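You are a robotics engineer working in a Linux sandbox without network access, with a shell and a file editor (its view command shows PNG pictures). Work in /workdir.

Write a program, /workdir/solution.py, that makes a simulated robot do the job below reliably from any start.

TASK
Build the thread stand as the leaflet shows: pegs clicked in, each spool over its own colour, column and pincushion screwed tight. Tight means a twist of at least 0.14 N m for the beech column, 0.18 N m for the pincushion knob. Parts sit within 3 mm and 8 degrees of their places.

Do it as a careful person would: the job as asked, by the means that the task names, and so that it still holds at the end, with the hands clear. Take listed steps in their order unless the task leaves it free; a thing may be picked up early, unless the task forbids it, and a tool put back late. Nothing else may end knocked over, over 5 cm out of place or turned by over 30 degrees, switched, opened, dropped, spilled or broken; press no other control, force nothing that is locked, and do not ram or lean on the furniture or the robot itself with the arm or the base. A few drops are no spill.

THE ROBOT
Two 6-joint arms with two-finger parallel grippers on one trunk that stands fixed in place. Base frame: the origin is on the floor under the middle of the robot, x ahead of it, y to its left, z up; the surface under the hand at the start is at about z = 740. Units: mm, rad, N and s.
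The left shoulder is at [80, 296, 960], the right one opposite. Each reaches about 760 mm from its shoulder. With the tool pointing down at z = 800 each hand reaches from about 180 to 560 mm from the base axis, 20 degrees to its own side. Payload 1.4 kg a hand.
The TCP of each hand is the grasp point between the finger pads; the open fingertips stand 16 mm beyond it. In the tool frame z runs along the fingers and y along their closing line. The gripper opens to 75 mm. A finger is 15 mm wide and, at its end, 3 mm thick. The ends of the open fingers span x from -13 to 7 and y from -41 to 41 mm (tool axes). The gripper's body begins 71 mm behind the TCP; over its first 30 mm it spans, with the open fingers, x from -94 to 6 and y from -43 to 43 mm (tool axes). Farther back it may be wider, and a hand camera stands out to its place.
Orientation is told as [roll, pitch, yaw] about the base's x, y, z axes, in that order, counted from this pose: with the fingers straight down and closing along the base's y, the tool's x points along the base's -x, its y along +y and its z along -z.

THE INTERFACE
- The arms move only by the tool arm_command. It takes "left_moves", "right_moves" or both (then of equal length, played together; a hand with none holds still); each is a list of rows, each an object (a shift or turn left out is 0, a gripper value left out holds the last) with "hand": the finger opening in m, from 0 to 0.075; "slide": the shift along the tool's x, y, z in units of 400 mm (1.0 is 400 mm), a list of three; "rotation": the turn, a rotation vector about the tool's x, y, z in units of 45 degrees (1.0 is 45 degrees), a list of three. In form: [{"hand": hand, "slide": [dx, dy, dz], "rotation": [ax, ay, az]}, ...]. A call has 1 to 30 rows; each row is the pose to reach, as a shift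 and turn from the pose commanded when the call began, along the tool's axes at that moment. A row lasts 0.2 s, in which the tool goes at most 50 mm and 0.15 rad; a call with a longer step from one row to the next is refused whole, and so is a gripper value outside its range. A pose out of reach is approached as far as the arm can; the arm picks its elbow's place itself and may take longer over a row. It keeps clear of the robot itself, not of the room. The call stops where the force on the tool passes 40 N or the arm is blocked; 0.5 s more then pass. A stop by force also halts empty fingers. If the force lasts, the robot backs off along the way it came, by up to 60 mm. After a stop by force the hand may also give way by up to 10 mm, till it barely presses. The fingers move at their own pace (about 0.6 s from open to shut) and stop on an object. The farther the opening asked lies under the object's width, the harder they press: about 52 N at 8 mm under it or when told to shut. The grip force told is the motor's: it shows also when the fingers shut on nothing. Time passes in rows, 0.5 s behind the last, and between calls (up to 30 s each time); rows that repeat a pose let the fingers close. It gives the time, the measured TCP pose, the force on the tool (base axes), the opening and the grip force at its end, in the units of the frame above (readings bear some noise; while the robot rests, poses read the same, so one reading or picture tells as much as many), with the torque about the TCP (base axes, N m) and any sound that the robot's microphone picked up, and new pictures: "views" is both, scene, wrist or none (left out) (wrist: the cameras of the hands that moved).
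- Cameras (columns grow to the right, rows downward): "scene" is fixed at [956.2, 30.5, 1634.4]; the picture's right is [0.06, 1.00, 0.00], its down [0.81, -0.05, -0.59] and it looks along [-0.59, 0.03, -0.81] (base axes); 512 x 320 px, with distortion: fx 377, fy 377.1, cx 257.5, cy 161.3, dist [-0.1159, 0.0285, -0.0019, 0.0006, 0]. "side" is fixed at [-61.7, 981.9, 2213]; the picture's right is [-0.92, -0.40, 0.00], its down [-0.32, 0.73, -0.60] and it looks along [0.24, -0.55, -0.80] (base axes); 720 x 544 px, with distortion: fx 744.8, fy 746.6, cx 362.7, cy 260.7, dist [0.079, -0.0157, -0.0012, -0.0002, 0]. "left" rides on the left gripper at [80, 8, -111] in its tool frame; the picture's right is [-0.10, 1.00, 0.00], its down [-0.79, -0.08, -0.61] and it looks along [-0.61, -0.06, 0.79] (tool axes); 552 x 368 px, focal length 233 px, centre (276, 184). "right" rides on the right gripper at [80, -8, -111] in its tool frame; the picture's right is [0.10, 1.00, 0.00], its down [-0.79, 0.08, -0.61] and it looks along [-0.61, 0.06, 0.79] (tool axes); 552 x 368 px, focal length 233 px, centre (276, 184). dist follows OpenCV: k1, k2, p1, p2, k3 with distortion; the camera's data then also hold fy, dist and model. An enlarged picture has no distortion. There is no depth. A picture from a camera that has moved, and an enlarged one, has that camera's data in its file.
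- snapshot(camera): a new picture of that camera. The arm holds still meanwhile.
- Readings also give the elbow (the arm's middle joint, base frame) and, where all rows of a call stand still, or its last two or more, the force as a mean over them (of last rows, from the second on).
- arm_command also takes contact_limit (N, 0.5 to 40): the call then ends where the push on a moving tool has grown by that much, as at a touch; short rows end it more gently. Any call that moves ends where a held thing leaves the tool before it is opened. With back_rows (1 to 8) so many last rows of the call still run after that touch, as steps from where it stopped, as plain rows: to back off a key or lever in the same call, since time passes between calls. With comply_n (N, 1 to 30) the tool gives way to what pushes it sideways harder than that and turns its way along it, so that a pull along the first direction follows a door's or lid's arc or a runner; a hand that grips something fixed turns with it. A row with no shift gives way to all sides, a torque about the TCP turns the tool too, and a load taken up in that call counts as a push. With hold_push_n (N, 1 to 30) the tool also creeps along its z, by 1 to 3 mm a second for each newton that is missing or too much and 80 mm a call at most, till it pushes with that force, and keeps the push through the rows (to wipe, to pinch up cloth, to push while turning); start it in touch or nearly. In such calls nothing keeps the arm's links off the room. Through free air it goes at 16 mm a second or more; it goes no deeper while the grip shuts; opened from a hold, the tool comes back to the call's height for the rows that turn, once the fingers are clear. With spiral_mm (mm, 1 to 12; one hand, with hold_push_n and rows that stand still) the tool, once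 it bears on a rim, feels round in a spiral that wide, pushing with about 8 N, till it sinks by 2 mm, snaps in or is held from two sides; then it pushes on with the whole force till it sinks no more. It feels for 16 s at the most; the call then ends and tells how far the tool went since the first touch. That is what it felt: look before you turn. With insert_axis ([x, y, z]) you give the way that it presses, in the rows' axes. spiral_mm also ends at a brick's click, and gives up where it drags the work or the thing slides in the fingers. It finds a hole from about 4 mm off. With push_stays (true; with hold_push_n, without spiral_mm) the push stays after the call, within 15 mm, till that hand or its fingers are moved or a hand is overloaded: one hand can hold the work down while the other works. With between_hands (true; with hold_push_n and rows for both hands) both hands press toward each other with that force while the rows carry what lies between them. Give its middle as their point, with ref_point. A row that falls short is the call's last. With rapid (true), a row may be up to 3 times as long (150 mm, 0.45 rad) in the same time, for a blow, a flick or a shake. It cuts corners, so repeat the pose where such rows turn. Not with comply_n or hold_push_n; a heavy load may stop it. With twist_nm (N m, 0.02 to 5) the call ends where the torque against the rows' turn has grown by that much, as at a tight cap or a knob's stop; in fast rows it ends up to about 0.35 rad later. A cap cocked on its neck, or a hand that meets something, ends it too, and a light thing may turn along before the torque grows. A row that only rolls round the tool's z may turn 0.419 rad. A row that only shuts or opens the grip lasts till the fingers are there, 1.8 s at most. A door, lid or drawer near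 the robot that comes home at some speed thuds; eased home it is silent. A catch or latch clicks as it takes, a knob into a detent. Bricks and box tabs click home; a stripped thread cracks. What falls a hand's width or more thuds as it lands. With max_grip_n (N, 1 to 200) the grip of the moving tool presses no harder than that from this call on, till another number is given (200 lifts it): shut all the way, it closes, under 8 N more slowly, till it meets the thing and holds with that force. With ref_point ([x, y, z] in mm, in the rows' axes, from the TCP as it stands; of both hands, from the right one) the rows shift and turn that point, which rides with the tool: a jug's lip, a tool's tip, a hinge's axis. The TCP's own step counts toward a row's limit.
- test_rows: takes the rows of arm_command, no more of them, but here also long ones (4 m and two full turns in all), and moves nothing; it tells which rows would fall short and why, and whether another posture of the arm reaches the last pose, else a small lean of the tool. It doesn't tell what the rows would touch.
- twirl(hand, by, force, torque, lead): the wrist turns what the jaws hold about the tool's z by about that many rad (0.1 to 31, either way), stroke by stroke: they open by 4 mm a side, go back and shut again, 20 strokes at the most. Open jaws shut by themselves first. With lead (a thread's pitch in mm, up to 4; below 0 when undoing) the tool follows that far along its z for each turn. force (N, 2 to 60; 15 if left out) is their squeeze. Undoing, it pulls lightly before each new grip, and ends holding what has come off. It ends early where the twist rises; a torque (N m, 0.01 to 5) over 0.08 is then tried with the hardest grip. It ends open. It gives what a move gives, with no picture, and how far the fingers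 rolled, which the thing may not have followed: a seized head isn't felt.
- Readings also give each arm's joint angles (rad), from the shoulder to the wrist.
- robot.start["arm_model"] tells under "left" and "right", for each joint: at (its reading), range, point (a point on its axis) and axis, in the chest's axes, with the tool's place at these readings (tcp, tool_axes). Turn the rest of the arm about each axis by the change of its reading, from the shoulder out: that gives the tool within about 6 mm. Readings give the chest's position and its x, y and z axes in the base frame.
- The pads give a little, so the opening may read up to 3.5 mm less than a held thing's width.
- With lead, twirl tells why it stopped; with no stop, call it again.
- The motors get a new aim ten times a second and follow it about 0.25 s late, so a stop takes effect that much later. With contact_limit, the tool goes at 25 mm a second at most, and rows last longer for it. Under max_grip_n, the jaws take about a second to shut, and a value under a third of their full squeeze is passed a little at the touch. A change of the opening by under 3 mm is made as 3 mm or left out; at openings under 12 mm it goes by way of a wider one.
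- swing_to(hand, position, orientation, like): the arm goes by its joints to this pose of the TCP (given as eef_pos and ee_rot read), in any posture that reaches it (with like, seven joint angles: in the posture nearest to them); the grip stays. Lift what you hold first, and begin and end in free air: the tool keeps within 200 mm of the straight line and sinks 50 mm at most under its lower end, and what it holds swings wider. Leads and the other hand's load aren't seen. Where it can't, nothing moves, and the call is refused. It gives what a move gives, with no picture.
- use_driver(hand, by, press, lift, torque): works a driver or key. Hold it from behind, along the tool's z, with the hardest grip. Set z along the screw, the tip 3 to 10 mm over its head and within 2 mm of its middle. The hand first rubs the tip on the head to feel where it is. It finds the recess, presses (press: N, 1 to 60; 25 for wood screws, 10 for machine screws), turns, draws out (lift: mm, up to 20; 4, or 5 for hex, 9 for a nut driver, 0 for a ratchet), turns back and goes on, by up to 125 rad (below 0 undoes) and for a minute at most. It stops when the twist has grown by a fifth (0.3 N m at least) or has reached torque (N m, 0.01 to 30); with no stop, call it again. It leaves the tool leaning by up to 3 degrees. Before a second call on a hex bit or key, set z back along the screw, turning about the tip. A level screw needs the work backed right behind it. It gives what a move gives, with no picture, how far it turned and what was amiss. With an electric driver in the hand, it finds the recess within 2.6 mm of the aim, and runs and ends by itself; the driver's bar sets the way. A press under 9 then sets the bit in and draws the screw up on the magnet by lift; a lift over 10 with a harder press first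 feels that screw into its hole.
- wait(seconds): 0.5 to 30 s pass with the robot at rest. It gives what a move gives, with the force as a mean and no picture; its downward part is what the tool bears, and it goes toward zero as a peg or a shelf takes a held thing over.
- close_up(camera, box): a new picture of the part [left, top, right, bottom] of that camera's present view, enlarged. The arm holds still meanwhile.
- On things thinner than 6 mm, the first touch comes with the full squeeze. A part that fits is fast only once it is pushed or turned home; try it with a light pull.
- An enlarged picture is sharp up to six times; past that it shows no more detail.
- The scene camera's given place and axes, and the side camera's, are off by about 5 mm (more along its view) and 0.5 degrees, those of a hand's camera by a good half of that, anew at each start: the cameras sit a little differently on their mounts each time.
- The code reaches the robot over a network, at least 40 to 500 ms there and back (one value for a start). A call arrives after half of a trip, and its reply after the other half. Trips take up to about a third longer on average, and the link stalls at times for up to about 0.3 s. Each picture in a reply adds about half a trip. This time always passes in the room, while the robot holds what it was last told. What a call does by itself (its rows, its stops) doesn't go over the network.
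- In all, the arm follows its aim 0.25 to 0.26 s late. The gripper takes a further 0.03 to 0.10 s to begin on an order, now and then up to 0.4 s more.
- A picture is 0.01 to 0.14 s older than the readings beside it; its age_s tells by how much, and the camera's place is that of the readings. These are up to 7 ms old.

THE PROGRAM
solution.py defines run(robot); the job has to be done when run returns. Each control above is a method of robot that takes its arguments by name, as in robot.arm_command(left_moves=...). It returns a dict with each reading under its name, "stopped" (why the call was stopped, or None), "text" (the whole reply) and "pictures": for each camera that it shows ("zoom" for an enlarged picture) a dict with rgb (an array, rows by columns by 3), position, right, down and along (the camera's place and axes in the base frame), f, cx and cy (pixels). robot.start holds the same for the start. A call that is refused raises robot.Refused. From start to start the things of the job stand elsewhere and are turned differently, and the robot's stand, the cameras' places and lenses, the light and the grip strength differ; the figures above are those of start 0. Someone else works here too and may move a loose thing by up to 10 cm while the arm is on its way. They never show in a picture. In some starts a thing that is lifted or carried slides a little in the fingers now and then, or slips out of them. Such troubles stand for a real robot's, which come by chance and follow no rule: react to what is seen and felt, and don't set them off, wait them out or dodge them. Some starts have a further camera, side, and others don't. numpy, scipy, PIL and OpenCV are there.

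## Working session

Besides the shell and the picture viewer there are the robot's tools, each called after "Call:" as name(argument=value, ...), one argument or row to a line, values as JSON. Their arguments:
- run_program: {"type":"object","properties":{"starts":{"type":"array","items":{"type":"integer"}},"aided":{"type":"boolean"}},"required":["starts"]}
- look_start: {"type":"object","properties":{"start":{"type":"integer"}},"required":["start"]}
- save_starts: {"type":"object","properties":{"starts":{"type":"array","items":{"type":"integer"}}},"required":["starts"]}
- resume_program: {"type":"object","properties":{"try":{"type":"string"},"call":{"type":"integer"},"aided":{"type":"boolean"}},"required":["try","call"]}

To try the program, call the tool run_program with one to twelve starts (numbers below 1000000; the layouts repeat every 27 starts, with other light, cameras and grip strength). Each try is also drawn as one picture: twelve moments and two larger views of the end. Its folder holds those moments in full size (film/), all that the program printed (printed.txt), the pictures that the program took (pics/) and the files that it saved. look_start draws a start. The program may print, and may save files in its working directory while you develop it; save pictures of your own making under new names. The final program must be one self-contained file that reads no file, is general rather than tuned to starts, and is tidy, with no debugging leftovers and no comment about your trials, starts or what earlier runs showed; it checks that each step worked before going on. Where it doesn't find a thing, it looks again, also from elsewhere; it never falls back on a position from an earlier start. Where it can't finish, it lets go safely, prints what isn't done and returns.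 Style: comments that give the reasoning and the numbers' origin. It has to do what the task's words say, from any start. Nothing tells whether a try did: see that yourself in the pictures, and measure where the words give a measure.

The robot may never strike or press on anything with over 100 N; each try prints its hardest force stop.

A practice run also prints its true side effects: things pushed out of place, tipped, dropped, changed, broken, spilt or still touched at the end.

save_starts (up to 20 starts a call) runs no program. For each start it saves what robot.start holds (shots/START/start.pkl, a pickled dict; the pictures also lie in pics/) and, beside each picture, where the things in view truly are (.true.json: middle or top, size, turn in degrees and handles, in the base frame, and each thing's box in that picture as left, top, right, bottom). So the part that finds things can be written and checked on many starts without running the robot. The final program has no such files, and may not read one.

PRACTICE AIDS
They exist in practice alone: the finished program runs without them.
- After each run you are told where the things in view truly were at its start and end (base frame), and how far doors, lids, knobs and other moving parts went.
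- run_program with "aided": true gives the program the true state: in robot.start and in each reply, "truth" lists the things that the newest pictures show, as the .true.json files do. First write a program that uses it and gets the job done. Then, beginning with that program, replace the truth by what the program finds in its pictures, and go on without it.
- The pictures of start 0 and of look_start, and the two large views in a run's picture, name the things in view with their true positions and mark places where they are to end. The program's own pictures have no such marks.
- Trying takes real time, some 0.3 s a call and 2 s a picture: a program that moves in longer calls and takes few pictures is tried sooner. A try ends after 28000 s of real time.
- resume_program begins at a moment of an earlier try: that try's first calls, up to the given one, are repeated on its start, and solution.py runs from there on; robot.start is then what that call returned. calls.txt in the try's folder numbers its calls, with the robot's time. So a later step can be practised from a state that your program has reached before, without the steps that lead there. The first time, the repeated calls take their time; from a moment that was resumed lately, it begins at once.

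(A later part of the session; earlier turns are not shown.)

```bash
cd /workdir && cat src/p1*.py src/p2*.py
```

```text
"""Builds the thread stand in the leaflet's order: column, pegs, spools, shelf, bobbins, pincushion.

The arms are soft and their readings lie centimetres off, so everything rests on the hand cameras.
Models of the parts are fitted to the edges in the pictures. Each such sighting both places the part
and corrects a model of the arm's errors. A part is always measured in the fingers and its seat in
the same view before it goes on, and is looked at again afterwards.

Units are mm, rad, N and N m. A pose is a 4 x 4 matrix; most functions also take stacks of them.
"""
from functools import lru_cache

import cv2
import numpy as np
from scipy.optimize import linear_sum_assignment
from scipy.spatial import ConvexHull
from scipy.spatial.transform import Rotation

X, Y, Z = np.eye(3)
inv = np.linalg.inv
norm = np.linalg.norm


class Setback(Exception):
    """A step did not work out; the caller may look again and try anew."""


# ---------------------------------------------------------------------------------------- poses

def shift(vector):
    vector = np.asarray(vector, float)
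    pose = np.tile(np.eye(4), vector.shape[:-1] + (1, 1))
    pose[..., :3, 3] = vector
    return pose


def turn(vector):
    """The pose that turns by a rotation vector."""
    vector = np.asarray(vector, float)
    pose = shift(0 * vector)
    matrices = Rotation.from_rotvec(vector.reshape(-1, 3)).as_matrix()
    pose[..., :3, :3] = matrices.reshape(vector.shape + (3,))
    return pose


def about(axis, angle):
    return turn(np.multiply.outer(angle, axis))


def carry(pose, points):
    return points @ np.swapaxes(pose[..., :3, :3], -1, -2) + pose[..., None, :3, 3]


def difference(pose, origin):
    """The shift and the rotation vector, in the outer axes, that lead from origin to pose."""
    matrices = pose[..., :3, :3] @ np.swapaxes(origin[..., :3, :3], -1, -2)
    vectors = Rotation.from_matrix(matrices.reshape(-1, 3, 3)).as_rotvec()
    return np.concatenate([(pose - origin)[..., :3, 3], vectors.reshape(matrices.shape[:-1])], -1)


def displaced(pose, step):
    """The inverse of difference."""
    moved = turn(step[..., 3:]) @ pose
    moved[..., :3, 3] = pose[..., :3, 3] + step[..., :3]
    return moved


def tilt_of(pose):
    return np.arccos(np.clip(pose[..., 2, 2], -1, 1))


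def yaw_of(pose):
    return np.arctan2(pose[..., 1, 0] - pose[..., 0, 1], pose[..., 0, 0] + pose[..., 1, 1])


def unspun(pose):
    """The pose with the same axis whose y is level, as for a round thing that has toppled along its x."""
    return shift(pose[:3, 3]) @ about(Z, np.arctan2(pose[1, 2], pose[0, 2])) @ about(Y, tilt_of(pose))


def grid(*axes):
    """All combinations of the values on the axes, one to a row."""
    return np.stack(np.meshgrid(*axes, indexing="ij"), -1).reshape(-1, len(axes)).astype(float)


def span(half, step):
    return step * np.arange(-round(half / step), round(half / step) + 1)


def circle(radius, count):
    angles = np.arange(count) * 2 * np.pi / count
    return radius * np.c_[np.cos(angles), np.sin(angles)]


# ---------------------------------------------------------------------------------------- the arm's chain
# The lengths and limits are those of robot.start["arm_model"], put in closed form so that thousands
# of hand poses can be weighed at once. The joints are heading, shoulder, elbow, wrist pitch, wrist
# yaw and roll; the first four move the wrist in one upright plane.

HEADING, SHOULDER, ELBOW, PITCH, YAW, ROLL = range(6)
MOUNT = np.array([60.0, 300.0, 0.0])             # the left heading axis, from the chest
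SHOULDER_OUT, UPPER_ARM, FOREARM, WRIST = 20.0, 264.0, 252.24, 74.0
STRAIGHT = 0.2403                                # the elbow's reading when it is stretched
FLANGE_TO_TCP = shift([44.0, 0.0, 166.33])
DOWN = np.diag([-1.0, 1.0, -1.0, 1.0])           # the tool at roll, pitch and yaw 0
# The joints' ranges. The heading is kept to the front and the elbow to its bent side.
LOWEST = np.array([-1.8, -1.52, STRAIGHT + 0.05, -1.52, -1.52, -2.04])
HIGHEST = np.array([1.8, 2.04, 3.03, 1.52, 1.52, 2.04])
# A pose keeps this far inside them, as the commands have to lead the joints. The elbow keeps further
# from stretched, where it could no longer move the hand outward.
RESERVE = np.array([0.08, 0.08, 0.2, 0.08, 0.08, 0.08])


def unfold(q):
    """Joint angles -> heading, the wrist's reach and height, the hand's pitch, wrist yaw, roll."""
    heading, shoulder, elbow, pitch, yaw, roll = np.moveaxis(q, -1, 0)
    forearm = shoulder + elbow - STRAIGHT
    reach = UPPER_ARM * np.sin(shoulder) + FOREARM * np.sin(forearm)
    height = UPPER_ARM * np.cos(shoulder) + FOREARM * np.cos(forearm)
    return np.stack([heading, reach, height, shoulder + elbow + pitch - np.pi, yaw, roll], -1)


def fold(unfolded, least_bend=0.0):
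    """The inverse of unfold. A wrist that is too far out keeps its height and is drawn in."""
    heading, reach, height, hand, yaw, roll = np.moveaxis(unfolded, -1, 0)
    squares, product = UPPER_ARM ** 2 + FOREARM ** 2, 2 * UPPER_ARM * FOREARM
    reach = np.minimum(reach, np.sqrt(np.maximum(squares + product * np.cos(least_bend) - height ** 2, 0)))
    bend = np.arccos(np.clip((reach ** 2 + height ** 2 - squares) / product, -1, 1))
    shoulder = np.arctan2(reach, height) - np.arctan2(FOREARM * np.sin(bend), UPPER_ARM + FOREARM * np.cos(bend))
    elbow = bend + STRAIGHT
    return np.stack([heading, shoulder, elbow, hand + np.pi - shoulder - elbow, yaw, roll], -1)


def chain(q):
    """The tool's pose, from the arm's mount, if the arm were as its drawing says."""
    heading, reach, height, hand, yaw, roll = np.moveaxis(unfold(q), -1, 0)
    wrist = shift(np.stack([SHOULDER_OUT + reach, 0 * reach, height], -1))
    return (about(Z, heading) @ wrist @ about(Y, hand) @ shift(-WRIST * Z)
            @ about(X, yaw) @ about(Z, roll) @ DOWN @ FLANGE_TO_TCP)


def unchain(pose):
    """The inverse of chain. A pose out of reach gives a stretched elbow."""
    flange = pose @ inv(FLANGE_TO_TCP) @ DOWN
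    heading = np.arctan2(flange[..., 1, 3], flange[..., 0, 3])
    flange = about(Z, -heading) @ flange
    hand = np.arctan2(flange[..., 0, 2], flange[..., 2, 2])
    return fold(np.stack([heading,
                          flange[..., 0, 3] - SHOULDER_OUT + WRIST * np.sin(hand),
                          flange[..., 2, 3] + WRIST * np.cos(hand),
                          hand,
                          np.arcsin(np.clip(-flange[..., 1, 2], -1, 1)),
                          np.arctan2(flange[..., 1, 0], flange[..., 1, 1])], -1))


def jacobian(q):
    return difference(chain(q + 1e-5 * np.eye(6)), chain(q)).T / 1e-5


def leeway(q):
    """How far the joint nearest to a limit is from it; below 0 the pose can't be held."""
    return (np.minimum(q - LOWEST, HIGHEST - q) - RESERVE).min(-1)


def hand_turn(yaw, lean):
    """The hand pointing down, its fingers leaning away from its camera, turned by yaw."""
    return about(Z, yaw) @ about(Y, -np.asarray(lean)) @ DOWN


# ---------------------------------------------------------------------------------------- calibration

class Calibration:
    """A Kalman filter over the errors of both arms and the places of the things that stand upright.

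    A thing stays put and level while a camera moves round it; that is all the filter goes by.
    """

    OFFSET, SAG = slice(0, 6), slice(6, 9)
    MOUNT_SHIFT, MOUNT_TURN, CAMERA_SHIFT, CAMERA_TURN = (slice(i, i + 3) for i in (9, 12, 15, 18))
    # The spreads cover the errors that the robot's description owns up to: 2 to 6 degrees at the
    # hand, and about 3 mm and 0.3 degrees at its camera's mount.
    SPREAD = np.repeat([0.05, 0.015, 10.0, 0.025, 2.0, 0.005], [6, 3, 3, 3, 3, 3])
    # What the model leaves unexplained in one sighting (mm and rad).
    UNEXPLAINED = np.diag(np.repeat([1.0, 0.003], 3) ** 2)
    # Nothing shows where the whole scene stands, or how it is turned. So the left arm's mount sets that.
    DATUM = [HEADING, 9, 10, 14]

    def __init__(self):
        self.state = np.zeros(0)
        self.covariance = np.zeros((0, 0))

    def enrol(self, values, spreads):
        """Adds unknowns and returns their indices."""
        slots = len(self.state) + np.arange(len(values))
        self.state = np.r_[self.state, values]
        self.covariance = np.pad(self.covariance, (0, len(values)))
        self.loosen(slots, spreads)
        return slots

    def loosen(self, slots, spreads):
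        self.covariance[slots, slots] += np.square(spreads)

    def update(self, slots, misfit, noise, gate=30.0):
        """Makes misfit(state[slots]) small. Returns False, and changes nothing, if it is past belief."""
        state = self.state
        for _ in range(3):
            values = misfit(state[slots] + np.vstack([0 * slots, 1e-5 * np.eye(len(slots))]))
            slope = (values[1:] - values[0]).T / 1e-5
            surprise = slope @ (state - self.state)[slots] - values[0]
            cross = self.covariance[:, slots] @ slope.T
            weight = inv(slope @ cross[slots] + noise)
            state = self.state + cross @ weight @ surprise
        if surprise @ weight @ surprise > gate:
            return False
        self.state = state
        self.covariance -= cross @ weight @ cross.T
        self.covariance = (self.covariance + self.covariance.T) / 2
        return True


# ---------------------------------------------------------------------------------------- the arms

class Arm:
    """One arm, steered joint by joint.

    Friction makes each joint trail its command by a nearly constant angle, a centimetre or more at the
    hand. So a command leads the wanted angle by that lag, which is learnt from move to move.
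    """

    LAG = np.array([0.013, 0.033, 0.027, 0.026, 0.022, 0.020])   # read off free moves
    STIFFNESS = np.array([70.0, 76.0, 76.0, 9.0, 9.0, 4.8])      # N m / rad, from pressing on the table
    # The readings are the motors'. Against the hand camera's picture, a motor runs ahead of its link by
    # a share of its own lag, and by its gear's play.
    WIND_UP = np.array([0.13, 0.055, 0.055, 0.10, 0.11, 0.11])
    PLAY = np.array([0.0022, 0.0, 0.0, 0.0007, 0.0013, 0.0013])
    KICK_YIELD = 0.45                                            # a joint moves by this share of a kick's excess
    WIDEST = 75.0

    def __init__(self, robot, side, calibration):
        self.robot, self.side, self.calibration = robot, side, calibration
        self.sign = 1.0 if side == "left" else -1.0
        self.mount = shift(np.round(robot.start["chest position"]) + MOUNT * [1, self.sign, 1])
        spreads = Calibration.SPREAD.copy()
        spreads[Calibration.DATUM] *= 0.0 if side == "left" else 1.4
        self.slots = calibration.enrol(0 * spreads, spreads)
        self.lags = np.array([self.LAG, self.LAG])               # going up and going down
        self.kicks = 0.006 + self.lags                           # the least kicks that move the joints
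        self.command = None                                      # in joint angles; None while it isn't known
        self.read(robot.start)
        self.held = None                                         # the thing that it carries
        self.gripping = False                                    # whether the fingers are told to shut
        self.cast = np.zeros(2)                                  # the camera's colour cast
        self.heard = ""
        picture = robot.start["pictures"][side]
        camera = shift(picture["position"])
        axes = np.transpose([picture[name] for name in ("right", "down", "along")])
        camera[:3, :3] = Rotation.from_matrix(axes).as_matrix()
        self.lens = inv(self.mount @ chain(self.reading)) @ camera
        self.focal, self.centre = picture["f"], np.array([picture["cx"], picture["cy"]])
        self.size = np.array(np.shape(picture["rgb"])[1::-1])

    def read(self, reply):
        """Takes the joint angles from a reply. They come in steps of 0.1 degree; the position refines them."""
        raw = reply[self.side + "_joint angles"]
        q = np.array([-self.sign * raw[0], raw[1], raw[3], raw[4],
                      self.sign * (raw[5] - np.pi / 2), self.sign * raw[6]])
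        told = shift(reply[self.side + "_eef_pos"])
        told[:3, :3] = Rotation.from_euler("xyz", reply[self.side + "_ee_rot"]).as_matrix()
        weights = 1 / np.repeat([0.1, 0.0006], 3)
        slope = jacobian(q) * weights[:, None]
        error = difference(told @ DOWN, self.mount @ chain(q)) * weights
        self.reading = q + np.linalg.solve(slope.T @ slope + np.eye(6) / 0.0006 ** 2, slope.T @ error)
        load = 0 if self.command is None else self.command - self.reading
        self.q = self.reading - self.WIND_UP * load - self.PLAY * np.tanh(load / 0.003)
        self.opening = reply[self.side + "_width"]
        self.force = np.array(reply[self.side + "_force"])
        self.moment = np.array(reply[self.side + "_moment"])

    # ---- where the hand truly is

    @staticmethod
    def true_angles(errors, q):
        """The links' angles with the motors' offsets and the sag under the arm's weight."""
        unfolded = unfold(q)
        hand = -130 * np.sin(unfolded[..., 3])          # the hand's weight acts about 130 mm below the wrist
        whole = unfolded[..., 1] + hand
        levers = np.stack([whole, whole - UPPER_ARM * np.sin(q[..., SHOULDER]), hand], -1) / 400
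        angles = q + errors[..., Calibration.OFFSET]
        angles[..., SHOULDER:YAW] += errors[..., Calibration.SAG] * levers
        return angles

    def true_mount(self, errors):
        return self.mount @ shift(errors[..., Calibration.MOUNT_SHIFT]) @ turn(errors[..., Calibration.MOUNT_TURN])

    def true_lens(self, errors):
        return shift(errors[..., Calibration.CAMERA_SHIFT]) @ self.lens @ turn(errors[..., Calibration.CAMERA_TURN])

    def true_tool(self, errors, q):
        return self.true_mount(errors) @ chain(self.true_angles(errors, q))

    @property
    def errors(self):
        return self.calibration.state[self.slots]

    def tool(self, q=None):
        return self.true_tool(self.errors, self.q if q is None else q)

    pose = property(tool)

    def locate(self, point, q=None):
        """Where a point of the tool is in the room."""
        return carry(self.tool(q), point[None])[..., 0, :]

    def joints(self, pose):
        """The angles at which the tool truly has this pose."""
        q = wanted = unchain(inv(self.true_mount(self.errors)) @ pose)
        for _ in range(3):
            q = q + wanted - self.true_angles(self.errors, q)
        return q

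    def margin(self, pose):
        """The leeway at this pose; out of reach stays out of reach, whatever the elbow's offset."""
        bend = unchain(inv(self.true_mount(self.errors)) @ pose)[..., ELBOW] - (LOWEST + RESERVE)[ELBOW]
        return np.minimum(leeway(self.joints(pose)), bend)

    # ---- commands

    def resume(self):
        """Makes the command known again, at the start or after a stop, without moving the hand."""
        pose = self.mount @ chain(self.reading)
        angles = Rotation.from_matrix((pose @ DOWN)[:3, :3]).as_euler("xyz")
        reply = self.robot.swing_to(hand=self.side, position=pose[:3, 3].tolist(), orientation=angles.tolist())
        self.command = self.reading
        self.read(reply)

    def play(self, commands, opening=None, **limits):
        """Sends joint commands, a row each, split where a row would pass 50 mm or 0.15 rad."""
        if self.command is None:
            self.resume()
        rows = [self.command]
        for command in np.clip(commands, LOWEST, HIGHEST):
            step = difference(chain(command), chain(rows[-1]))
            count = int(max(norm(step[:3]) / 47, norm(step[3:]) / 0.142)) + 1
            rows.extend(np.linspace(rows[-1], command, count + 1)[1:])
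        for first in range(1, len(rows), 30):
            batch = np.array(rows[first:first + 30])
            steps = difference(inv(chain(self.command)) @ chain(batch), np.eye(4))
            moves = [{"slide": (step[:3] / 400).tolist(), "rotation": (step[3:] / (np.pi / 4)).tolist()}
                     for step in steps]
            if opening is not None:
                moves[0]["hand"], self.gripping = min(opening, self.WIDEST) / 1000, opening == 0
            reply = self.robot.arm_command(**{self.side + "_moves": moves}, **limits)
            trouble = reply["stopped"] or ("out of reach" in reply["text"] and "out of reach")
            self.command = None if trouble else batch[-1]
            self.read(reply)
            self.heard += reply["text"]
            if trouble:
                raise Setback(f"the {self.side} arm was stopped: {trouble}")

    def lead(self, path):
        """The commands that make the joints follow a path, and the way each joint's last run went."""
        steps = np.diff(np.vstack([self.q, path]), axis=0)
        sense = np.sign(steps) * (abs(steps).sum(0) > 0.004)      # smaller steps can't be made this way
        for row in range(1, len(sense)):
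            sense[row] = np.where(abs(steps[row]) > 1e-5, sense[row], sense[row - 1])
        lags = np.where(sense > 0, self.lags[0], self.lags[1]) * sense
        last_run = (np.cumprod(sense[::-1] == sense[-1], axis=0) * steps[::-1]).sum(0)
        return np.vstack([self.q + 0.7 * lags[0], path + lags]), last_run

    def glide(self, path, opening=None, free=True):
        """Follows joint angles, a row each, and ends without load. A move through free air tells the lags."""
        commands, last_run = self.lead(path)
        self.play([*commands, commands[-1], commands[-1], path[-1]], opening)
        if free:
            short = np.clip((path[-1] - self.q) * np.sign(last_run), -0.01, 0.01)
            self.lags += 0.5 * short * np.array([last_run > 0.015, last_run < -0.015])
            self.lags = np.clip(self.lags, 0.3 * self.LAG, 2 * self.LAG)

    def bear_along(self, path, force, point):
        """Follows joint angles while a point of the tool presses down, and stays under that load."""
        commands, _ = self.lead(path)
        commands += [self.bearing(force, point, q) for q in (self.q, *path)]
        self.play([*commands, commands[-1]])

    def relax(self, opening=None):
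        """Takes all load off the joints; then, if an opening is given, moves the fingers."""
        if self.command is None or (abs(self.command - self.q) > 0.5 * self.LAG).any():
            self.play([self.q] * 2)
        if opening is not None:
            self.play([self.q] * 4, opening)

    def line(self, pose, speed=12.0, **options):
        """Takes the tool straight to a pose, by speed mm a row at most."""
        start = self.tool()
        step = difference(pose, start)
        count = int(1.5 * max(norm(step[:3]), 320 * norm(step[3:])) / speed) + 2
        poses = displaced(start, np.outer(ease(count), step))
        self.glide(fold(unfold(self.joints(poses)), least_bend=0.12), **options)

    # The last millimetres. A joint that is led slowly sticks and then jumps by 2 to 6 mm at the hand, but a
    # short kick moves it by less. Heading and elbow rest meanwhile: the wrist does the aiming, which tilts
    # the hand by a degree at most, and the shoulder alone swings the hand down on a known arc.

    def poised(self, pose, height):
        """The tool's pose from which the shoulder alone lowers it by height to this pose."""
        q = self.joints(pose)
        q[SHOULDER] += height / jacobian(q)[2, SHOULDER]
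        return self.tool(q)

    def solve(self, point, target):
        """The angles that take a point of the tool to a target by shoulder and wrist alone."""
        q, free = self.q.copy(), [SHOULDER, PITCH, YAW]
        for _ in range(4):
            slope = (self.locate(point, q + 1e-5 * np.eye(6)[free]) - self.locate(point, q)).T / 1e-5
            q[free] += np.linalg.solve(slope, target - self.locate(point, q))
        return q

    def kick(self, step):
        """Moves joints by a few milliradians, with a command that lasts for one row only."""
        start, sense = self.q, np.sign(step)
        ways = np.array([sense > 0, sense < 0])
        kick = (self.kicks * ways).sum(0) + np.minimum(abs(step), 0.02) / self.KICK_YIELD
        self.play([start + sense * kick, start + step, start + step])
        short = np.clip(abs(step) - sense * (self.q - start), -0.004, 0.004)
        self.kicks = np.clip(self.kicks + ways * 0.4 * short / self.KICK_YIELD, 0.5 * self.LAG, 2.2 * self.LAG)

    def aim(self, point, target, within, height=0.0, leeway=1.0):
        """Brings a point of the tool onto the shoulder's arc through a target, height (give or take leeway) above it."""
        for _ in range(8):
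            step = self.solve(point, target) - self.q
            rise = -jacobian(self.q)[2, SHOULDER]
            step[SHOULDER] -= height / rise
            # The fingertips are 260 mm from the wrist.
            step *= abs(step) * (0, rise / leeway, 0, 260 / within, 260 / within, 0) > 1
            if not step.any():
                break
            self.kick(step)

    def bearing(self, force, point, q):
        """The commands' share that makes a point of the tool press down with a force."""
        slope = (self.locate(point, q + 1e-5 * np.eye(6)) - self.locate(point, q))[:, 2] / 1e-5
        return -force * slope / 1000 / self.STIFFNESS

    def lower(self, height):
        """Swings the hand down by the shoulder alone. What stops it short bears 0.4 N for each millimetre."""
        step = -height / jacobian(self.q)[2, SHOULDER]
        self.play(self.q + np.outer(self.lags[0, SHOULDER] + step * np.minimum(np.arange(7) / 4, 1), np.eye(6)[SHOULDER]))

    def press(self, force, point, wiggle=0.0):
        """Presses a point of the tool down on what it touches, while the wrist urges it round with wiggle N."""
        command = self.q + self.bearing(force, point, self.q) + self.lags[0] * np.eye(6)[SHOULDER]
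        rows = list(np.linspace(self.command, command, 4)[1:])
        if wiggle:
            size = self.LAG + 0.26 * wiggle / self.STIFFNESS
            rows.extend(command + size * (circle(1.0, 6) @ np.eye(6)[[PITCH, YAW]])[[*range(6), *range(5, -1, -1)]])
        self.play([*rows, command, command])


def ease(count):
    """Shares of a way for count rows, with a gentle start and end."""
    return (1 - np.cos(np.linspace(0, np.pi, count + 1)[1:])) / 2
```

```bash
cd /workdir && cat src/p3*.py src/p4*.py
```

```text
# ---------------------------------------------------------------------------------------- the parts

class Shape:
    """A thing as upright cylinders: rows of x, y, radius, bottom, top, each with its marks.

    The marks say which edges show in a picture: t the top rim, b the bottom rim, s the two sides,
    d the outline of a dome. A cylinder without height is a hole's mouth or a painted disc.
    """

    def __init__(self, *layers):
        self.solids = np.array([(0, 0, *layer[:3]) for layer in layers], float).reshape(-1, 5)
        self.marks = [layer[3] for layer in layers]

    def plus(self, other, *places):
        """This shape together with a copy of another at each place."""
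        whole = Shape()
        whole.solids = np.vstack([self.solids] + [other.solids + (x, y, 0, z, z) for x, y, z in places])
        whole.marks = self.marks + other.marks * len(places)
        return whole

    def behind(self, solids):
        """This shape together with cylinders that only hide it."""
        whole = Shape()
        whole.solids, whole.marks = np.vstack([self.solids, solids]), self.marks + [""] * len(solids)
        return whole

    @property
    def radius(self):
        return (norm(self.solids[:, :2], axis=1) + self.solids[:, 2]).max()

    @property
    def top(self):
        return self.solids[:, 4].max()

    def rims(self):
        """Points round the top and the bottom of each cylinder."""
        return np.vstack([np.c_[(x, y) + circle(radius, int(radius) + 4), np.full(int(radius) + 4, z)]
                          for x, y, radius, bottom, top in self.solids for z in (bottom, top)])

    def edges(self, eye, step):
        """Points, step apart, on the edges as seen from eye: places, directions and edge numbers."""
        found = []
        for (x, y, radius, bottom, top), marks in zip(self.solids, self.marks):
            count = max(10, int(2 * np.pi * radius / step))
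            ring = np.c_[circle(1.0, count), np.zeros(count)]
            for mark, z in (("b", bottom), ("t", top)):
                if mark in marks:
                    found.append(((x, y, z) + radius * ring, np.cross(Z, ring)))
            towards = eye - (x, y, bottom)
            if "s" in marks and norm(towards[:2]) > 1.2 * radius:
                count = max(2, int(0.7 * (top - bottom) / step))
                rise = np.outer((np.arange(count) + 0.5) / count * (top - bottom), Z)
                for side in (1, -1):
                    angle = np.arctan2(towards[1], towards[0]) + side * np.arccos(radius / norm(towards[:2]))
                    foot = np.array([x + radius * np.cos(angle), y + radius * np.sin(angle), bottom])
                    found.append((foot + rise, np.tile(side * Z, (count, 1))))
            if "d" in marks:
                # Scaled to a unit ball, the outline is the circle where the sight lines touch.
                scale = np.array([radius, radius, top - bottom])
                far = norm(towards / scale)
                axes = np.linalg.svd((towards / scale)[None])[2]
                points = towards / scale / far ** 2 + np.sqrt(1 - 1 / far ** 2) * ring[:, :2] @ axes[1:]
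                upper = points[:, 2] > 0
                found.append(((x, y, bottom) + points[upper] * scale, np.cross(towards / scale, points[upper]) * scale))
        numbers = np.repeat(np.arange(len(found)), [len(points) for points, _ in found])
        directions = np.vstack([directions for _, directions in found])
        return np.vstack([points for points, _ in found]), directions / norm(directions, axis=1)[:, None], numbers


def blocked(points, eye, solids):
    """Which sight lines from the points to eye pass through one of the upright cylinders."""
    solids = solids[solids[:, 4] > solids[:, 3]] + (0, 0, -0.15, 0.15, -0.15)   # no face hides its own rim
    sight = eye - points
    offset = points[:, None, :2] - solids[:, :2]
    flat = (sight[:, :2] ** 2).sum(1)[:, None] + 1e-9
    middle = -(offset * sight[:, None, :2]).sum(2) / flat
    square = middle ** 2 - ((offset ** 2).sum(2) - solids[:, 2] ** 2) / flat
    half = np.sqrt(np.maximum(square, 0))
    low, high = ((solids[:, column] - points[:, 2:]) / (sight[:, 2:] + 1e-9) for column in (3, 4))
    enters = np.maximum(np.maximum(middle - half, np.minimum(low, high)), 0)
    leaves = np.minimum(np.minimum(middle + half, np.maximum(low, high)), 1)
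    return (enters < leaves).any(1)


def gap(points, solids):
    """The least distance from a cloud of points (or from each of a stack of clouds) to the cylinders."""
    least = np.full(points.shape[:-2], 1000.0)
    for x, y, radius, bottom, top in solids:
        beside = np.hypot(points[..., 0] - x, points[..., 1] - y) - radius
        beyond = np.maximum(points[..., 2] - top, bottom - points[..., 2])
        distance = np.hypot(np.maximum(beside, 0), np.maximum(beyond, 0)) + np.minimum(np.maximum(beside, beyond), 0)
        least = np.minimum(least, distance.min(-1))
    return least


class Kind:
    """What is the same for all things of one sort."""

    def __init__(self, name, shape, count, width=0.0, hold=0.0, lead=0.0, drop=0.0, twist=0.0,
                 foot=743.0, sides=0, band=None, reversible=False):
        self.name, self.shape, self.count = name, shape, count
        self.width, self.hold = width, hold      # across where it is gripped; how high the pads take it
        self.lead, self.drop = lead, drop        # how high over its seat it meets its pin, and is let go
        self.twist = twist                       # what counts as tight, if it is screwed on
        self.foot = foot                         # the height in the room at which it stands
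        self.sides = sides                       # in how many positions it looks alike; 0 for round things
        self.band = band                         # radius, bottom and top of its coloured part
        self.reversible = reversible             # either end may be up

    def attitudes(self, tilts):
        """Its poses on the ground at the origin, tilted by these angles towards all sides."""
        spins = about(Z, np.arange(0, 2 * np.pi / self.sides, 0.5) if self.sides else np.zeros(1))
        poses = []
        for tilt in tilts:
            ways = np.arange(0, 2 * np.pi if tilt else 0.1, np.pi / (6 if self.shape.top < 30 else 12))
            if self.reversible and tilt == np.pi / 2:
                ways = ways[ways < np.pi - 0.01]
            if self is PEG and tilt == np.pi / 2:
                tilt += np.arctan((9 - 3.5) / 48)            # a peg lies on its collar and its tip
            pose = about(Y, tilt) @ shift(-self.shape.top / 2 * Z)
            pose[2, 3] -= carry(pose, self.shape.rims())[:, 2].min()
            poses.extend((about(Z, ways)[:, None] @ pose @ spins).reshape(-1, 4, 4))
        return np.array(poses)


class Thing:
    """A thing stands by itself or rides on a host: an arm, or the part that it is mounted on."""

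    def __init__(self, kind, pose, colour=None):
        self.kind, self.colour = kind, colour
        self.host, self.own = None, pose          # own is the pose in the host's axes
        self.slots = None                         # its place among the calibration's unknowns
        self.failed = []                          # the closing lines of the grips that didn't get it

    def __str__(self):
        return f"{self.colour} {self.kind.name}" if self.colour else self.kind.name

    @property
    def pose(self):
        return self.own if self.host is None else self.host.pose @ self.own

    @pose.setter
    def pose(self, pose):
        self.own = pose if self.host is None else inv(self.host.pose) @ pose

    def attach(self, host):
        pose, self.host, self.slots = self.pose, host, None
        self.pose = pose

    @property
    def mounted(self):
        return isinstance(self.host, Thing)

    @property
    def place(self):
        return self.pose[:3, 3]

    @property
    def middle(self):
        return carry(self.pose, self.kind.shape.top / 2 * Z[None])[0]

    @property
    def upright(self):
        return tilt_of(self.pose) < 0.1

    def solids(self):
        """Its cylinders in the room; a thing that lies is covered by a row of upright ones."""
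        solids, pose, bulge = self.kind.shape.solids, self.pose, 0
        if not self.upright:
            solids = np.array([(x, y, radius, z, z) for x, y, radius, bottom, top in solids
                               for z in np.linspace(bottom, top, int((top - bottom) / max(radius, 4)) + 2)])
            bulge = solids[:, 2] * np.sin(tilt_of(pose))
        low, high = (carry(pose, solids[:, [0, 1, column]]) for column in (3, 4))
        return np.c_[low[:, :2], solids[:, 2], low[:, 2] - bulge, high[:, 2] + bulge]


# The sizes were measured in close pictures from several sides. A part's origin is the middle of its
# foot; the base's is the middle of its top face.
TABLE, TRAY = 740.0, 744.0
WORK_AREA = ((160, 760), (-660, 660))      # in x and y: as far as the arms reach on the table
# The discs' and threads' colours in the hand cameras, as logarithms of red and of blue over green.
HUES = {"red": (0.97, -0.27), "yellow": (0.22, -1.05), "green": (-0.3, -0.41), "blue": (-0.36, 0.3), "white": (0.02, -0.03)}
SOCKETS = np.c_[circle(62.0, 5), np.zeros(5)]
SHELF_PINS = np.c_[circle(35.0, 3), np.zeros(3)]

BASE = Kind("base", Shape((89.8, -22.4, -4.2, "b"), (86, -4.2, -0.4, "t"),
                          (15.8, -0.4, 3.1, "bt"), (3, 3.1, 17.7, "s"))
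            .plus(Shape((21.5, 0, 0, "t"), (8.8, 0, 12.3, "bts"), (4.05, 12.1, 12.1, "t")), *SOCKETS),
            1, foot=762.4, sides=5)
COLUMN = Kind("column", Shape((13.3, 0, 7.4, "bs"), (13.3, 7.4, 62.4, "bs"), (13.3, 62.4, 70, "bts"),
                              (2.75, 70, 102, "bs"), (1.8, 102, 104, "t")),
              1, width=26.6, hold=42.0, lead=14.6, drop=4.5, twist=0.14)
PEG = Kind("peg", Shape((3.5, 0, 9.65, ""), (9, 9.65, 17.2, "bts"), (4.03, 17.2, 63, "s"),
                        (2.6, 63, 67, "t")),
           5, width=8.0, hold=26.0, lead=9.7, foot=746.8)
SPOOL = Kind("spool", Shape((14.95, 0, 3, "bt"), (14.45, 5.6, 37, "bs"), (14.95, 37, 39, "b"),
                            (14.95, 40, 40, "t"), (5.52, 40, 40, "t"), (4.57, 39.05, 39.05, "t")),
             5, width=29.0, hold=25.0, lead=49.8, drop=4.0, band=(14.5, 9, 33), reversible=True)
SHELF = Kind("shelf", Shape((47, 0, 6.9, "bt"), (11, 6.9, 22, "bts"), (3.8, 22, 22, "t"))
             .plus(Shape((2.57, 6.9, 23, "s"), (1.67, 23, 25.7, "t")), *SHELF_PINS),
             1, width=22.0, hold=17.0, lead=34.0, drop=2.0, sides=3)
BOBBIN = Kind("bobbin", Shape((10.47, 0, 1.05, "bt"), (9.85, 1.05, 11.05, "s"), (10.47, 11.05, 11.45, "b"),
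                              (10.47, 12, 12, "t"), (3.9, 12, 12, "t"), (3.25, 11.35, 11.35, "t")),
              3, width=21.0, hold=8.0, lead=18.8, drop=4.0, band=(9.9, 2.5, 8), reversible=True)
CUSHION = Kind("pincushion", Shape((20, 0, 14.1, "bts"), (19, 14.1, 21, "b"), (19.4, 18, 35, "d")),
               1, width=40.0, hold=10.0, lead=12.0, drop=4.0, twist=0.18, band=(19.4, 17, 24))
PARTS = (COLUMN, PEG, SPOOL, SHELF, BOBBIN, CUSHION)


# ---------------------------------------------------------------------------------------- the hand's bulk
# In the tool's axes, from the robot's description and from pictures of one hand taken by the other.

FINGER_Z = (16, 0, -9, -20, -26, -44, -56)
FINGER_FRONT = (-6, -19, -27, -38, -45, -68, -90)      # the back edge is straight, at x = 7
FINGER_THICK = (3, 6, 7, 12, 15, 27, 27)
BOXES = (((-94, 10), (-45, 45), (-150, -60)),          # the gripper's body
         ((10, 70), (-10, 10), (-135, -118)),          # the camera's bracket
         ((62, 108), (-30, 30), (-143, -98)))          # the camera


def finger_points(opening, step=6.0):
    points = []
    for z in np.linspace(FINGER_Z[0], FINGER_Z[-1], int(72 / step) + 1):
        front, thick = (np.interp(-z, np.negative(FINGER_Z), values) for values in (FINGER_FRONT, FINGER_THICK))
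        across = np.linspace(0, thick, int(thick / step / 1.5) + 2) + opening / 2
        layer = grid(np.linspace(7, front, int((7 - front) / step) + 2), across, [z])
        rim = np.isin(layer[:, 0], (7, front)) | np.isin(layer[:, 1], across[[0, -1]])
        points.append(layer[rim])
    return np.vstack(points)


def box_points(limits, step=11.0):
    points = grid(*(np.linspace(low, high, int((high - low) / step) + 2) for low, high in limits))
    return points[(points[:, 2] == limits[2][1]) | np.isin(points[:, 0], limits[0])]


@lru_cache(maxsize=32)
def hand_points(opening):
    finger = finger_points(opening)
    return np.vstack([finger, finger * (1, -1, 1), *map(box_points, BOXES)])


def hand_faces(opening):
    """The faces of the convex pieces that can stand in the hand camera's sight."""
    finger = finger_points(opening, 12.0)
    pieces = [piece * (1, side, 1) for side in (1, -1) for piece in (finger[finger[:, 2] > -21], finger[finger[:, 2] < -19])]
    pieces.append(grid((-94, 12), (-62, 62), (-150, -68)))
    return [np.unique(ConvexHull(piece).equations.round(6), axis=0) for piece in pieces]


def behind_hand(points, eye, faces):
    """Which sight lines, in the tool's axes, pass through the hand."""
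    hidden = np.zeros(len(points), bool)
    for planes in faces:
        start, end = points @ planes[:, :3].T + planes[:, 3] - 0.3, eye @ planes[:, :3].T + planes[:, 3] - 0.3
        crossing = start / (start - end + 1e-12)
        enters = np.where(start > 0, np.where(end > 0, np.inf, crossing), 0).max(1)
        leaves = np.where((end > 0) & (start <= 0), crossing, 1).min(1)
        hidden |= enters < leaves
    return hidden


# ---------------------------------------------------------------------------------------- seeing

class Sighting:
    """A fitted pose with its covariance, and the share of the model's edges that the picture bears out."""

    def __init__(self, pose, covariance, support, coverage):
        self.pose, self.covariance, self.support, self.coverage = pose, covariance, support, coverage
        self.quality = support * min(1.0, coverage / 0.85)


class View:
    """A picture of a hand camera, with the arm's state when it was taken."""

    def __init__(self, arm, rgb, focal, centre):
        self.arm, self.rgb, self.focal, self.centre = arm, rgb, focal, centre
        self.q, self.faces = arm.q, hand_faces(arm.opening)
        self.size = np.array(rgb.shape[1::-1])
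        # Edges are weighed against the brightness round them; the 25 keeps the grain in the darks down.
        self.image = cv2.GaussianBlur(rgb.astype(np.float32) + 25, (0, 0), 0.8)
        self.grain = None
        self.refresh()

    @classmethod
    def take(cls, arm, points):
        """An enlarged picture that just holds these points of the room."""
        local = carry(inv(arm.tool() @ arm.true_lens(arm.errors)), points)
        pixels = np.clip(local[:, :2] / np.maximum(local[:, 2:], 1) * arm.focal + arm.centre, 0, arm.size)
        half = arm.size / 2 * np.clip((np.ptp(pixels, axis=0) / arm.size).max(), 1 / 6, 1)   # sharp up to six times
        middle = np.clip((pixels.min(0) + pixels.max(0)) / 2, half, arm.size - half)
        box = np.round(np.r_[middle - half, middle + half]).astype(int).tolist()
        picture = arm.robot.close_up(camera=arm.side, box=box)["pictures"]["zoom"]
        return cls(arm, np.asarray(picture["rgb"]), picture["f"], np.array([picture["cx"], picture["cy"]]))

    def refresh(self):
        """Places the camera by the calibration as it now stands."""
        self.tool = self.arm.tool(self.q)
        self.camera = self.tool @ self.arm.true_lens(self.arm.errors)
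        self.eye = self.camera[:3, 3]

    def reduced(self, point, pixels_per_mm):
        """The same view, no finer than so many pixels to a millimetre at a point."""
        scale = pixels_per_mm * norm(point - self.eye) / self.focal
        if scale > 0.9:
            return self
        view = View.__new__(View)
        view.__dict__.update(self.__dict__, focal=self.focal * scale, centre=self.centre * scale, grain=None)
        view.image = cv2.GaussianBlur(cv2.resize(self.image, None, fx=scale, fy=scale, interpolation=cv2.INTER_AREA), (0, 0), 0.7)
        view.size = np.array(view.image.shape[1::-1])
        return view

    def project(self, points):
        local = (points - self.eye) @ self.camera[:3, :3]
        return local[..., :2] / np.maximum(local[..., 2:], 1) * self.focal + self.centre - 0.5

    def sample(self, image, pixels, border=cv2.BORDER_REPLICATE):
        flat = pixels.astype(np.float32).reshape(len(pixels), -1, 2)
        return cv2.remap(image, flat, None, cv2.INTER_LINEAR, borderMode=border).reshape(*pixels.shape[:-1], -1)

    def shows(self, points, solids=None):
        """Which points lie in the picture, and neither behind the hand nor behind the cylinders."""
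        pixels = self.project(points)
        seen = (pixels > 3).all(1) & (pixels < self.size - 4).all(1)
        to_tool = inv(self.tool)
        seen &= ~behind_hand(carry(to_tool, points), carry(to_tool, self.eye[None])[0], self.faces)
        return seen if solids is None else seen & ~blocked(points, self.eye, solids)

    def hue(self, points, solids):
        """The colour at those of the points that show, as logarithms of red and blue over green; or None."""
        points = points[self.shows(points, solids)]
        if len(points) < 3:
            return None
        red, green, blue = np.log(self.sample(self.image, self.project(points))).T
        return np.median([red - green, blue - green], axis=1) - self.arm.cast

    def band_hue(self, kind, pose, solids):
        """The colour of a part's thread or velvet."""
        radius, bottom, top = kind.band
        eye = carry(inv(pose), self.eye[None])[0]
        angles, heights = grid(np.arctan2(eye[1], eye[0]) + span(0.75, 0.25), np.linspace(bottom, top, 5)).T
        points = np.c_[radius * np.cos(angles), radius * np.sin(angles), heights]
        return self.hue(carry(pose, points[~blocked(points, eye, kind.shape.solids)]), solids)

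    def outline(self, shape, pose, spacing):
        """The edge points of a shape that it doesn't hide itself, in its axes, with their normals in the picture."""
        eye = carry(inv(pose), self.eye[None])[0]
        points, directions, numbers = shape.edges(eye, spacing * norm(eye) / self.focal)
        keep = ~blocked(points, eye, shape.solids[["d" not in marks for marks in shape.marks]])
        points, directions = points[keep], directions[keep]
        along = self.project(carry(pose, points + 0.05 * directions)) - self.project(carry(pose, points))
        return points, along[:, ::-1] * (1, -1) / (norm(along, axis=1)[:, None] + 1e-12), numbers[keep]

    def edges_across(self, pixels, normals, reach):
        """The edges that cross each normal within reach pixels: how far out, and how clear (0 to 1)."""
        steps = np.arange(-reach - 2, reach + 3.0)
        lines = pixels[:, None] + steps[:, None] * normals[:, None]
        sideways = (normals[:, ::-1] * (1, -1))[:, None]
        profile = sum(self.sample(self.image, lines + offset * sideways) for offset in (-2, 0, 2)) / 3
        slope = (profile[:, 2:] - profile[:, :-2]) / 2 / profile.mean(1, keepdims=True)
        grey = slope.mean(2)
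        # Changes of hue count double: shadows change the brightness alone.
        strength = np.sqrt(grey ** 2 + 4 * ((slope - grey[..., None]) ** 2).mean(2))
        before, peak, after = strength[:, :-2], strength[:, 1:-1], strength[:, 2:]
        offsets = steps[2:-2] + np.clip(0.5 * (before - after) / np.minimum(before - 2 * peak + after, -1e-9), -0.5, 0.5)
        return offsets, ((peak > before) & (peak >= after)) * peak ** 2 / (peak ** 2 + 0.03 ** 2)

    def fit(self, shape, pose, spreads, solids=None, reaches=(6, 3, 3), expected=None):
        """Moves a shape from a first pose onto the picture's edges.

        spreads (a covariance of shift and turn) says how far it may stray from the expected pose.
        """
        expected = pose if expected is None else expected
        prior = inv(spreads)
        for reach in reaches:
            points, normals, _ = self.outline(shape, pose, 5.0)
            seen = self.shows(carry(pose, points), solids)
            if seen.sum() < 12:
                return Sighting(pose, spreads, 0.0, 0.0)
            points, normals = points[seen], normals[seen]
            pixels = self.project(carry(pose, points))
            offsets, clarity = self.edges_across(pixels, normals, reach)
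            rows = np.arange(len(points))
            # Each point follows the clearest edge near it, and "near" narrows from round to round.
            for near in np.geomspace(0.6 * reach, max(0.2 * reach, 0.6), 5):
                places = carry(pose, points)
                errors = offsets - ((self.project(places) - pixels) * normals).sum(1)[:, None]
                weights = clarity * np.exp(-0.5 * (errors / near) ** 2)
                best = weights.argmax(1)
                weights, errors = weights[rows, best], errors[rows, best]
                local = (places - self.eye) @ self.camera[:3, :3]
                pull = np.c_[normals, -(normals * local[:, :2]).sum(1) / local[:, 2]] * self.focal / local[:, 2:]
                pull = pull @ self.camera[:3, :3].T
                slope = np.c_[pull, np.cross(places - pose[:3, 3], pull)]
                weighted = slope.T * weights / 4                     # neighbouring points err alike
                covariance = inv(weighted @ slope + prior)
                pose = displaced(pose, covariance @ (weighted @ errors - prior @ difference(pose, expected)))
        return Sighting(pose, covariance, weights.mean(), seen.mean())

    def scan(self, shape, pose, offsets, solids=None):
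        """How well the picture's edges run along a shape's outline (up to 0.5), for each shift of its pose."""
        if self.grain is None:
            smooth = cv2.GaussianBlur(np.log(self.image), (0, 0), 1.0)
            across, down = (cv2.Sobel(smooth, -1, *order) / 8 for order in ((1, 0), (0, 1)))
            across, down = (2 * slope - slope.mean(2, keepdims=True) for slope in (across, down))
            xx, xy, yy = (across * across).mean(2), (across * down).mean(2), (down * down).mean(2)
            self.grain = cv2.GaussianBlur(np.dstack([xx - yy, 2 * xy]) / (xx + yy + 0.015 ** 2)[..., None], (0, 0), 1.2)
        points, normals, _ = self.outline(shape, pose, 5.0)
        points = carry(pose, points)
        seen = self.shows(points, solids)
        if seen.sum() <= 0.3 * len(seen):
            return np.zeros(len(offsets))
        pick = np.flatnonzero(seen)[::seen.sum() // 150 + 1]
        doubled = np.c_[normals[pick, 0] ** 2 - normals[pick, 1] ** 2, 2 * normals[pick, 0] * normals[pick, 1]]
        grain = self.sample(self.grain, self.project(points[pick] + offsets[:, None]), cv2.BORDER_CONSTANT)
        return np.einsum("ijk,jk->i", grain, doubled) / len(pick) / 2


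def spread(shift_mm, turn_rad):
    """A covariance of shift and turn from spreads, given for all three axes alike or for each."""
    return np.diag(np.r_[np.broadcast_to(shift_mm, 3), np.broadcast_to(turn_rad, 3)] ** 2.0)


def peaks(scores, places, apart, count):
    """The indices of the best scores whose places lie apart."""
    scores, best = scores.copy(), []
    while len(best) < count and scores.max() > 0:
        best.append(scores.argmax())
        scores[norm(places - places[best[-1]], axis=1) < apart] = 0
    return best


def search(view, shape, starts, offsets, spreads, solids, tries=3):
    """The best fit of a shape among the start poses shifted by the offsets."""
    # Finer than 4.5 pixels to a millimetre, a picture only adds the facets and the grain of things.
    coarse, middling, fine = (view.reduced(starts[0][:3, 3], pixels)
                              for pixels in (sharpness(shape), 1.6 * sharpness(shape), 4.5))
    scores = np.concatenate([coarse.scan(shape, start, offsets, solids) for start in starts])
    poses = (shift(offsets) @ np.array(starts)[:, None]).reshape(-1, 4, 4)
    landmarks = carry(poses, np.array([[0, 0, 0], [0, 0, shape.top]])).reshape(-1, 6)
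    best, expected = Sighting(starts[0], spreads, 0.0, 0.0), starts[0]
    for index in peaks(scores, landmarks, 5 / sharpness(shape), tries):
        rough = coarse.fit(shape, poses[index], spreads, solids, (6, 4))
        sighting = middling.fit(shape, rough.pose, spreads, solids, (4, 3), poses[index])
        if sighting.support > best.support:
            best, expected = sighting, poses[index]
    # A flange has two edges a millimetre apart, and the fit may have settled on the wrong one.
    starts = shift(np.outer((0, -0.8, 0.8), view.camera[:3, 1])) @ best.pose
    return max((fine.fit(shape, start, spreads, solids, (5, 3, 3), expected) for start in starts),
               key=lambda sighting: sighting.support)


def sharpness(shape):
    """Pixels to a millimetre for a search: enough for the outline, too few for the thread's texture."""
    return float(np.clip(40 / shape.radius, 0.7, 2.0))


def sweep(view, kind, attitudes, solids, count):
    """The best sightings of a kind of thing, in any of these attitudes, anywhere on the table in a view."""
    shape, step = kind.shape, 2.5 / sharpness(kind.shape)
    # The outline is worked out once for each tile of 40 mm, and shifted about within it.
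    cells = round(40 / step)
    offsets = grid(*[(np.arange(cells) - (cells - 1) / 2) * step] * 2, [0])
    tiles = grid(*(np.arange(low, high, cells * step) for low, high in WORK_AREA), [kind.foot if tilt_of(attitudes[0]) < 0.1 else TRAY - 1])
    pixels = view.project(tiles + shape.top / 2 * Z)
    tiles = tiles[(pixels > -20).all(1) & (pixels < view.size + 20).all(1) & (gap(tiles[:, None], solids) > -25)]
    if not len(tiles):
        return []
    coarse = view.reduced(tiles.mean(0), sharpness(shape))
    starts = (shift(tiles)[:, None] @ attitudes).reshape(-1, 4, 4)
    scores = np.concatenate([coarse.scan(shape, start, offsets, solids) for start in starts])
    middles = (carry(starts, np.array([[0, 0, shape.top / 2]])) + offsets).reshape(-1, 3)
    scores[gap(middles[:, None] * (1, 1, 0) + (TRAY + 8) * Z, solids) < 0.7 * min(shape.radius, shape.top)] = 0
    sightings = []
    for index in peaks(scores, middles, 8, count):
        start = shift(offsets[index % len(offsets)]) @ starts[index // len(offsets)]
        spreads = spread((10, 10, 3), (0.03, 0.03, 0.3) if tilt_of(start) < 0.1 else 0.2)
        rough = coarse.fit(shape, start, spreads, solids, (5, 3))
        sightings.append(view.fit(shape, rough.pose, spreads, solids, (4, 3), start))
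    return sightings
```

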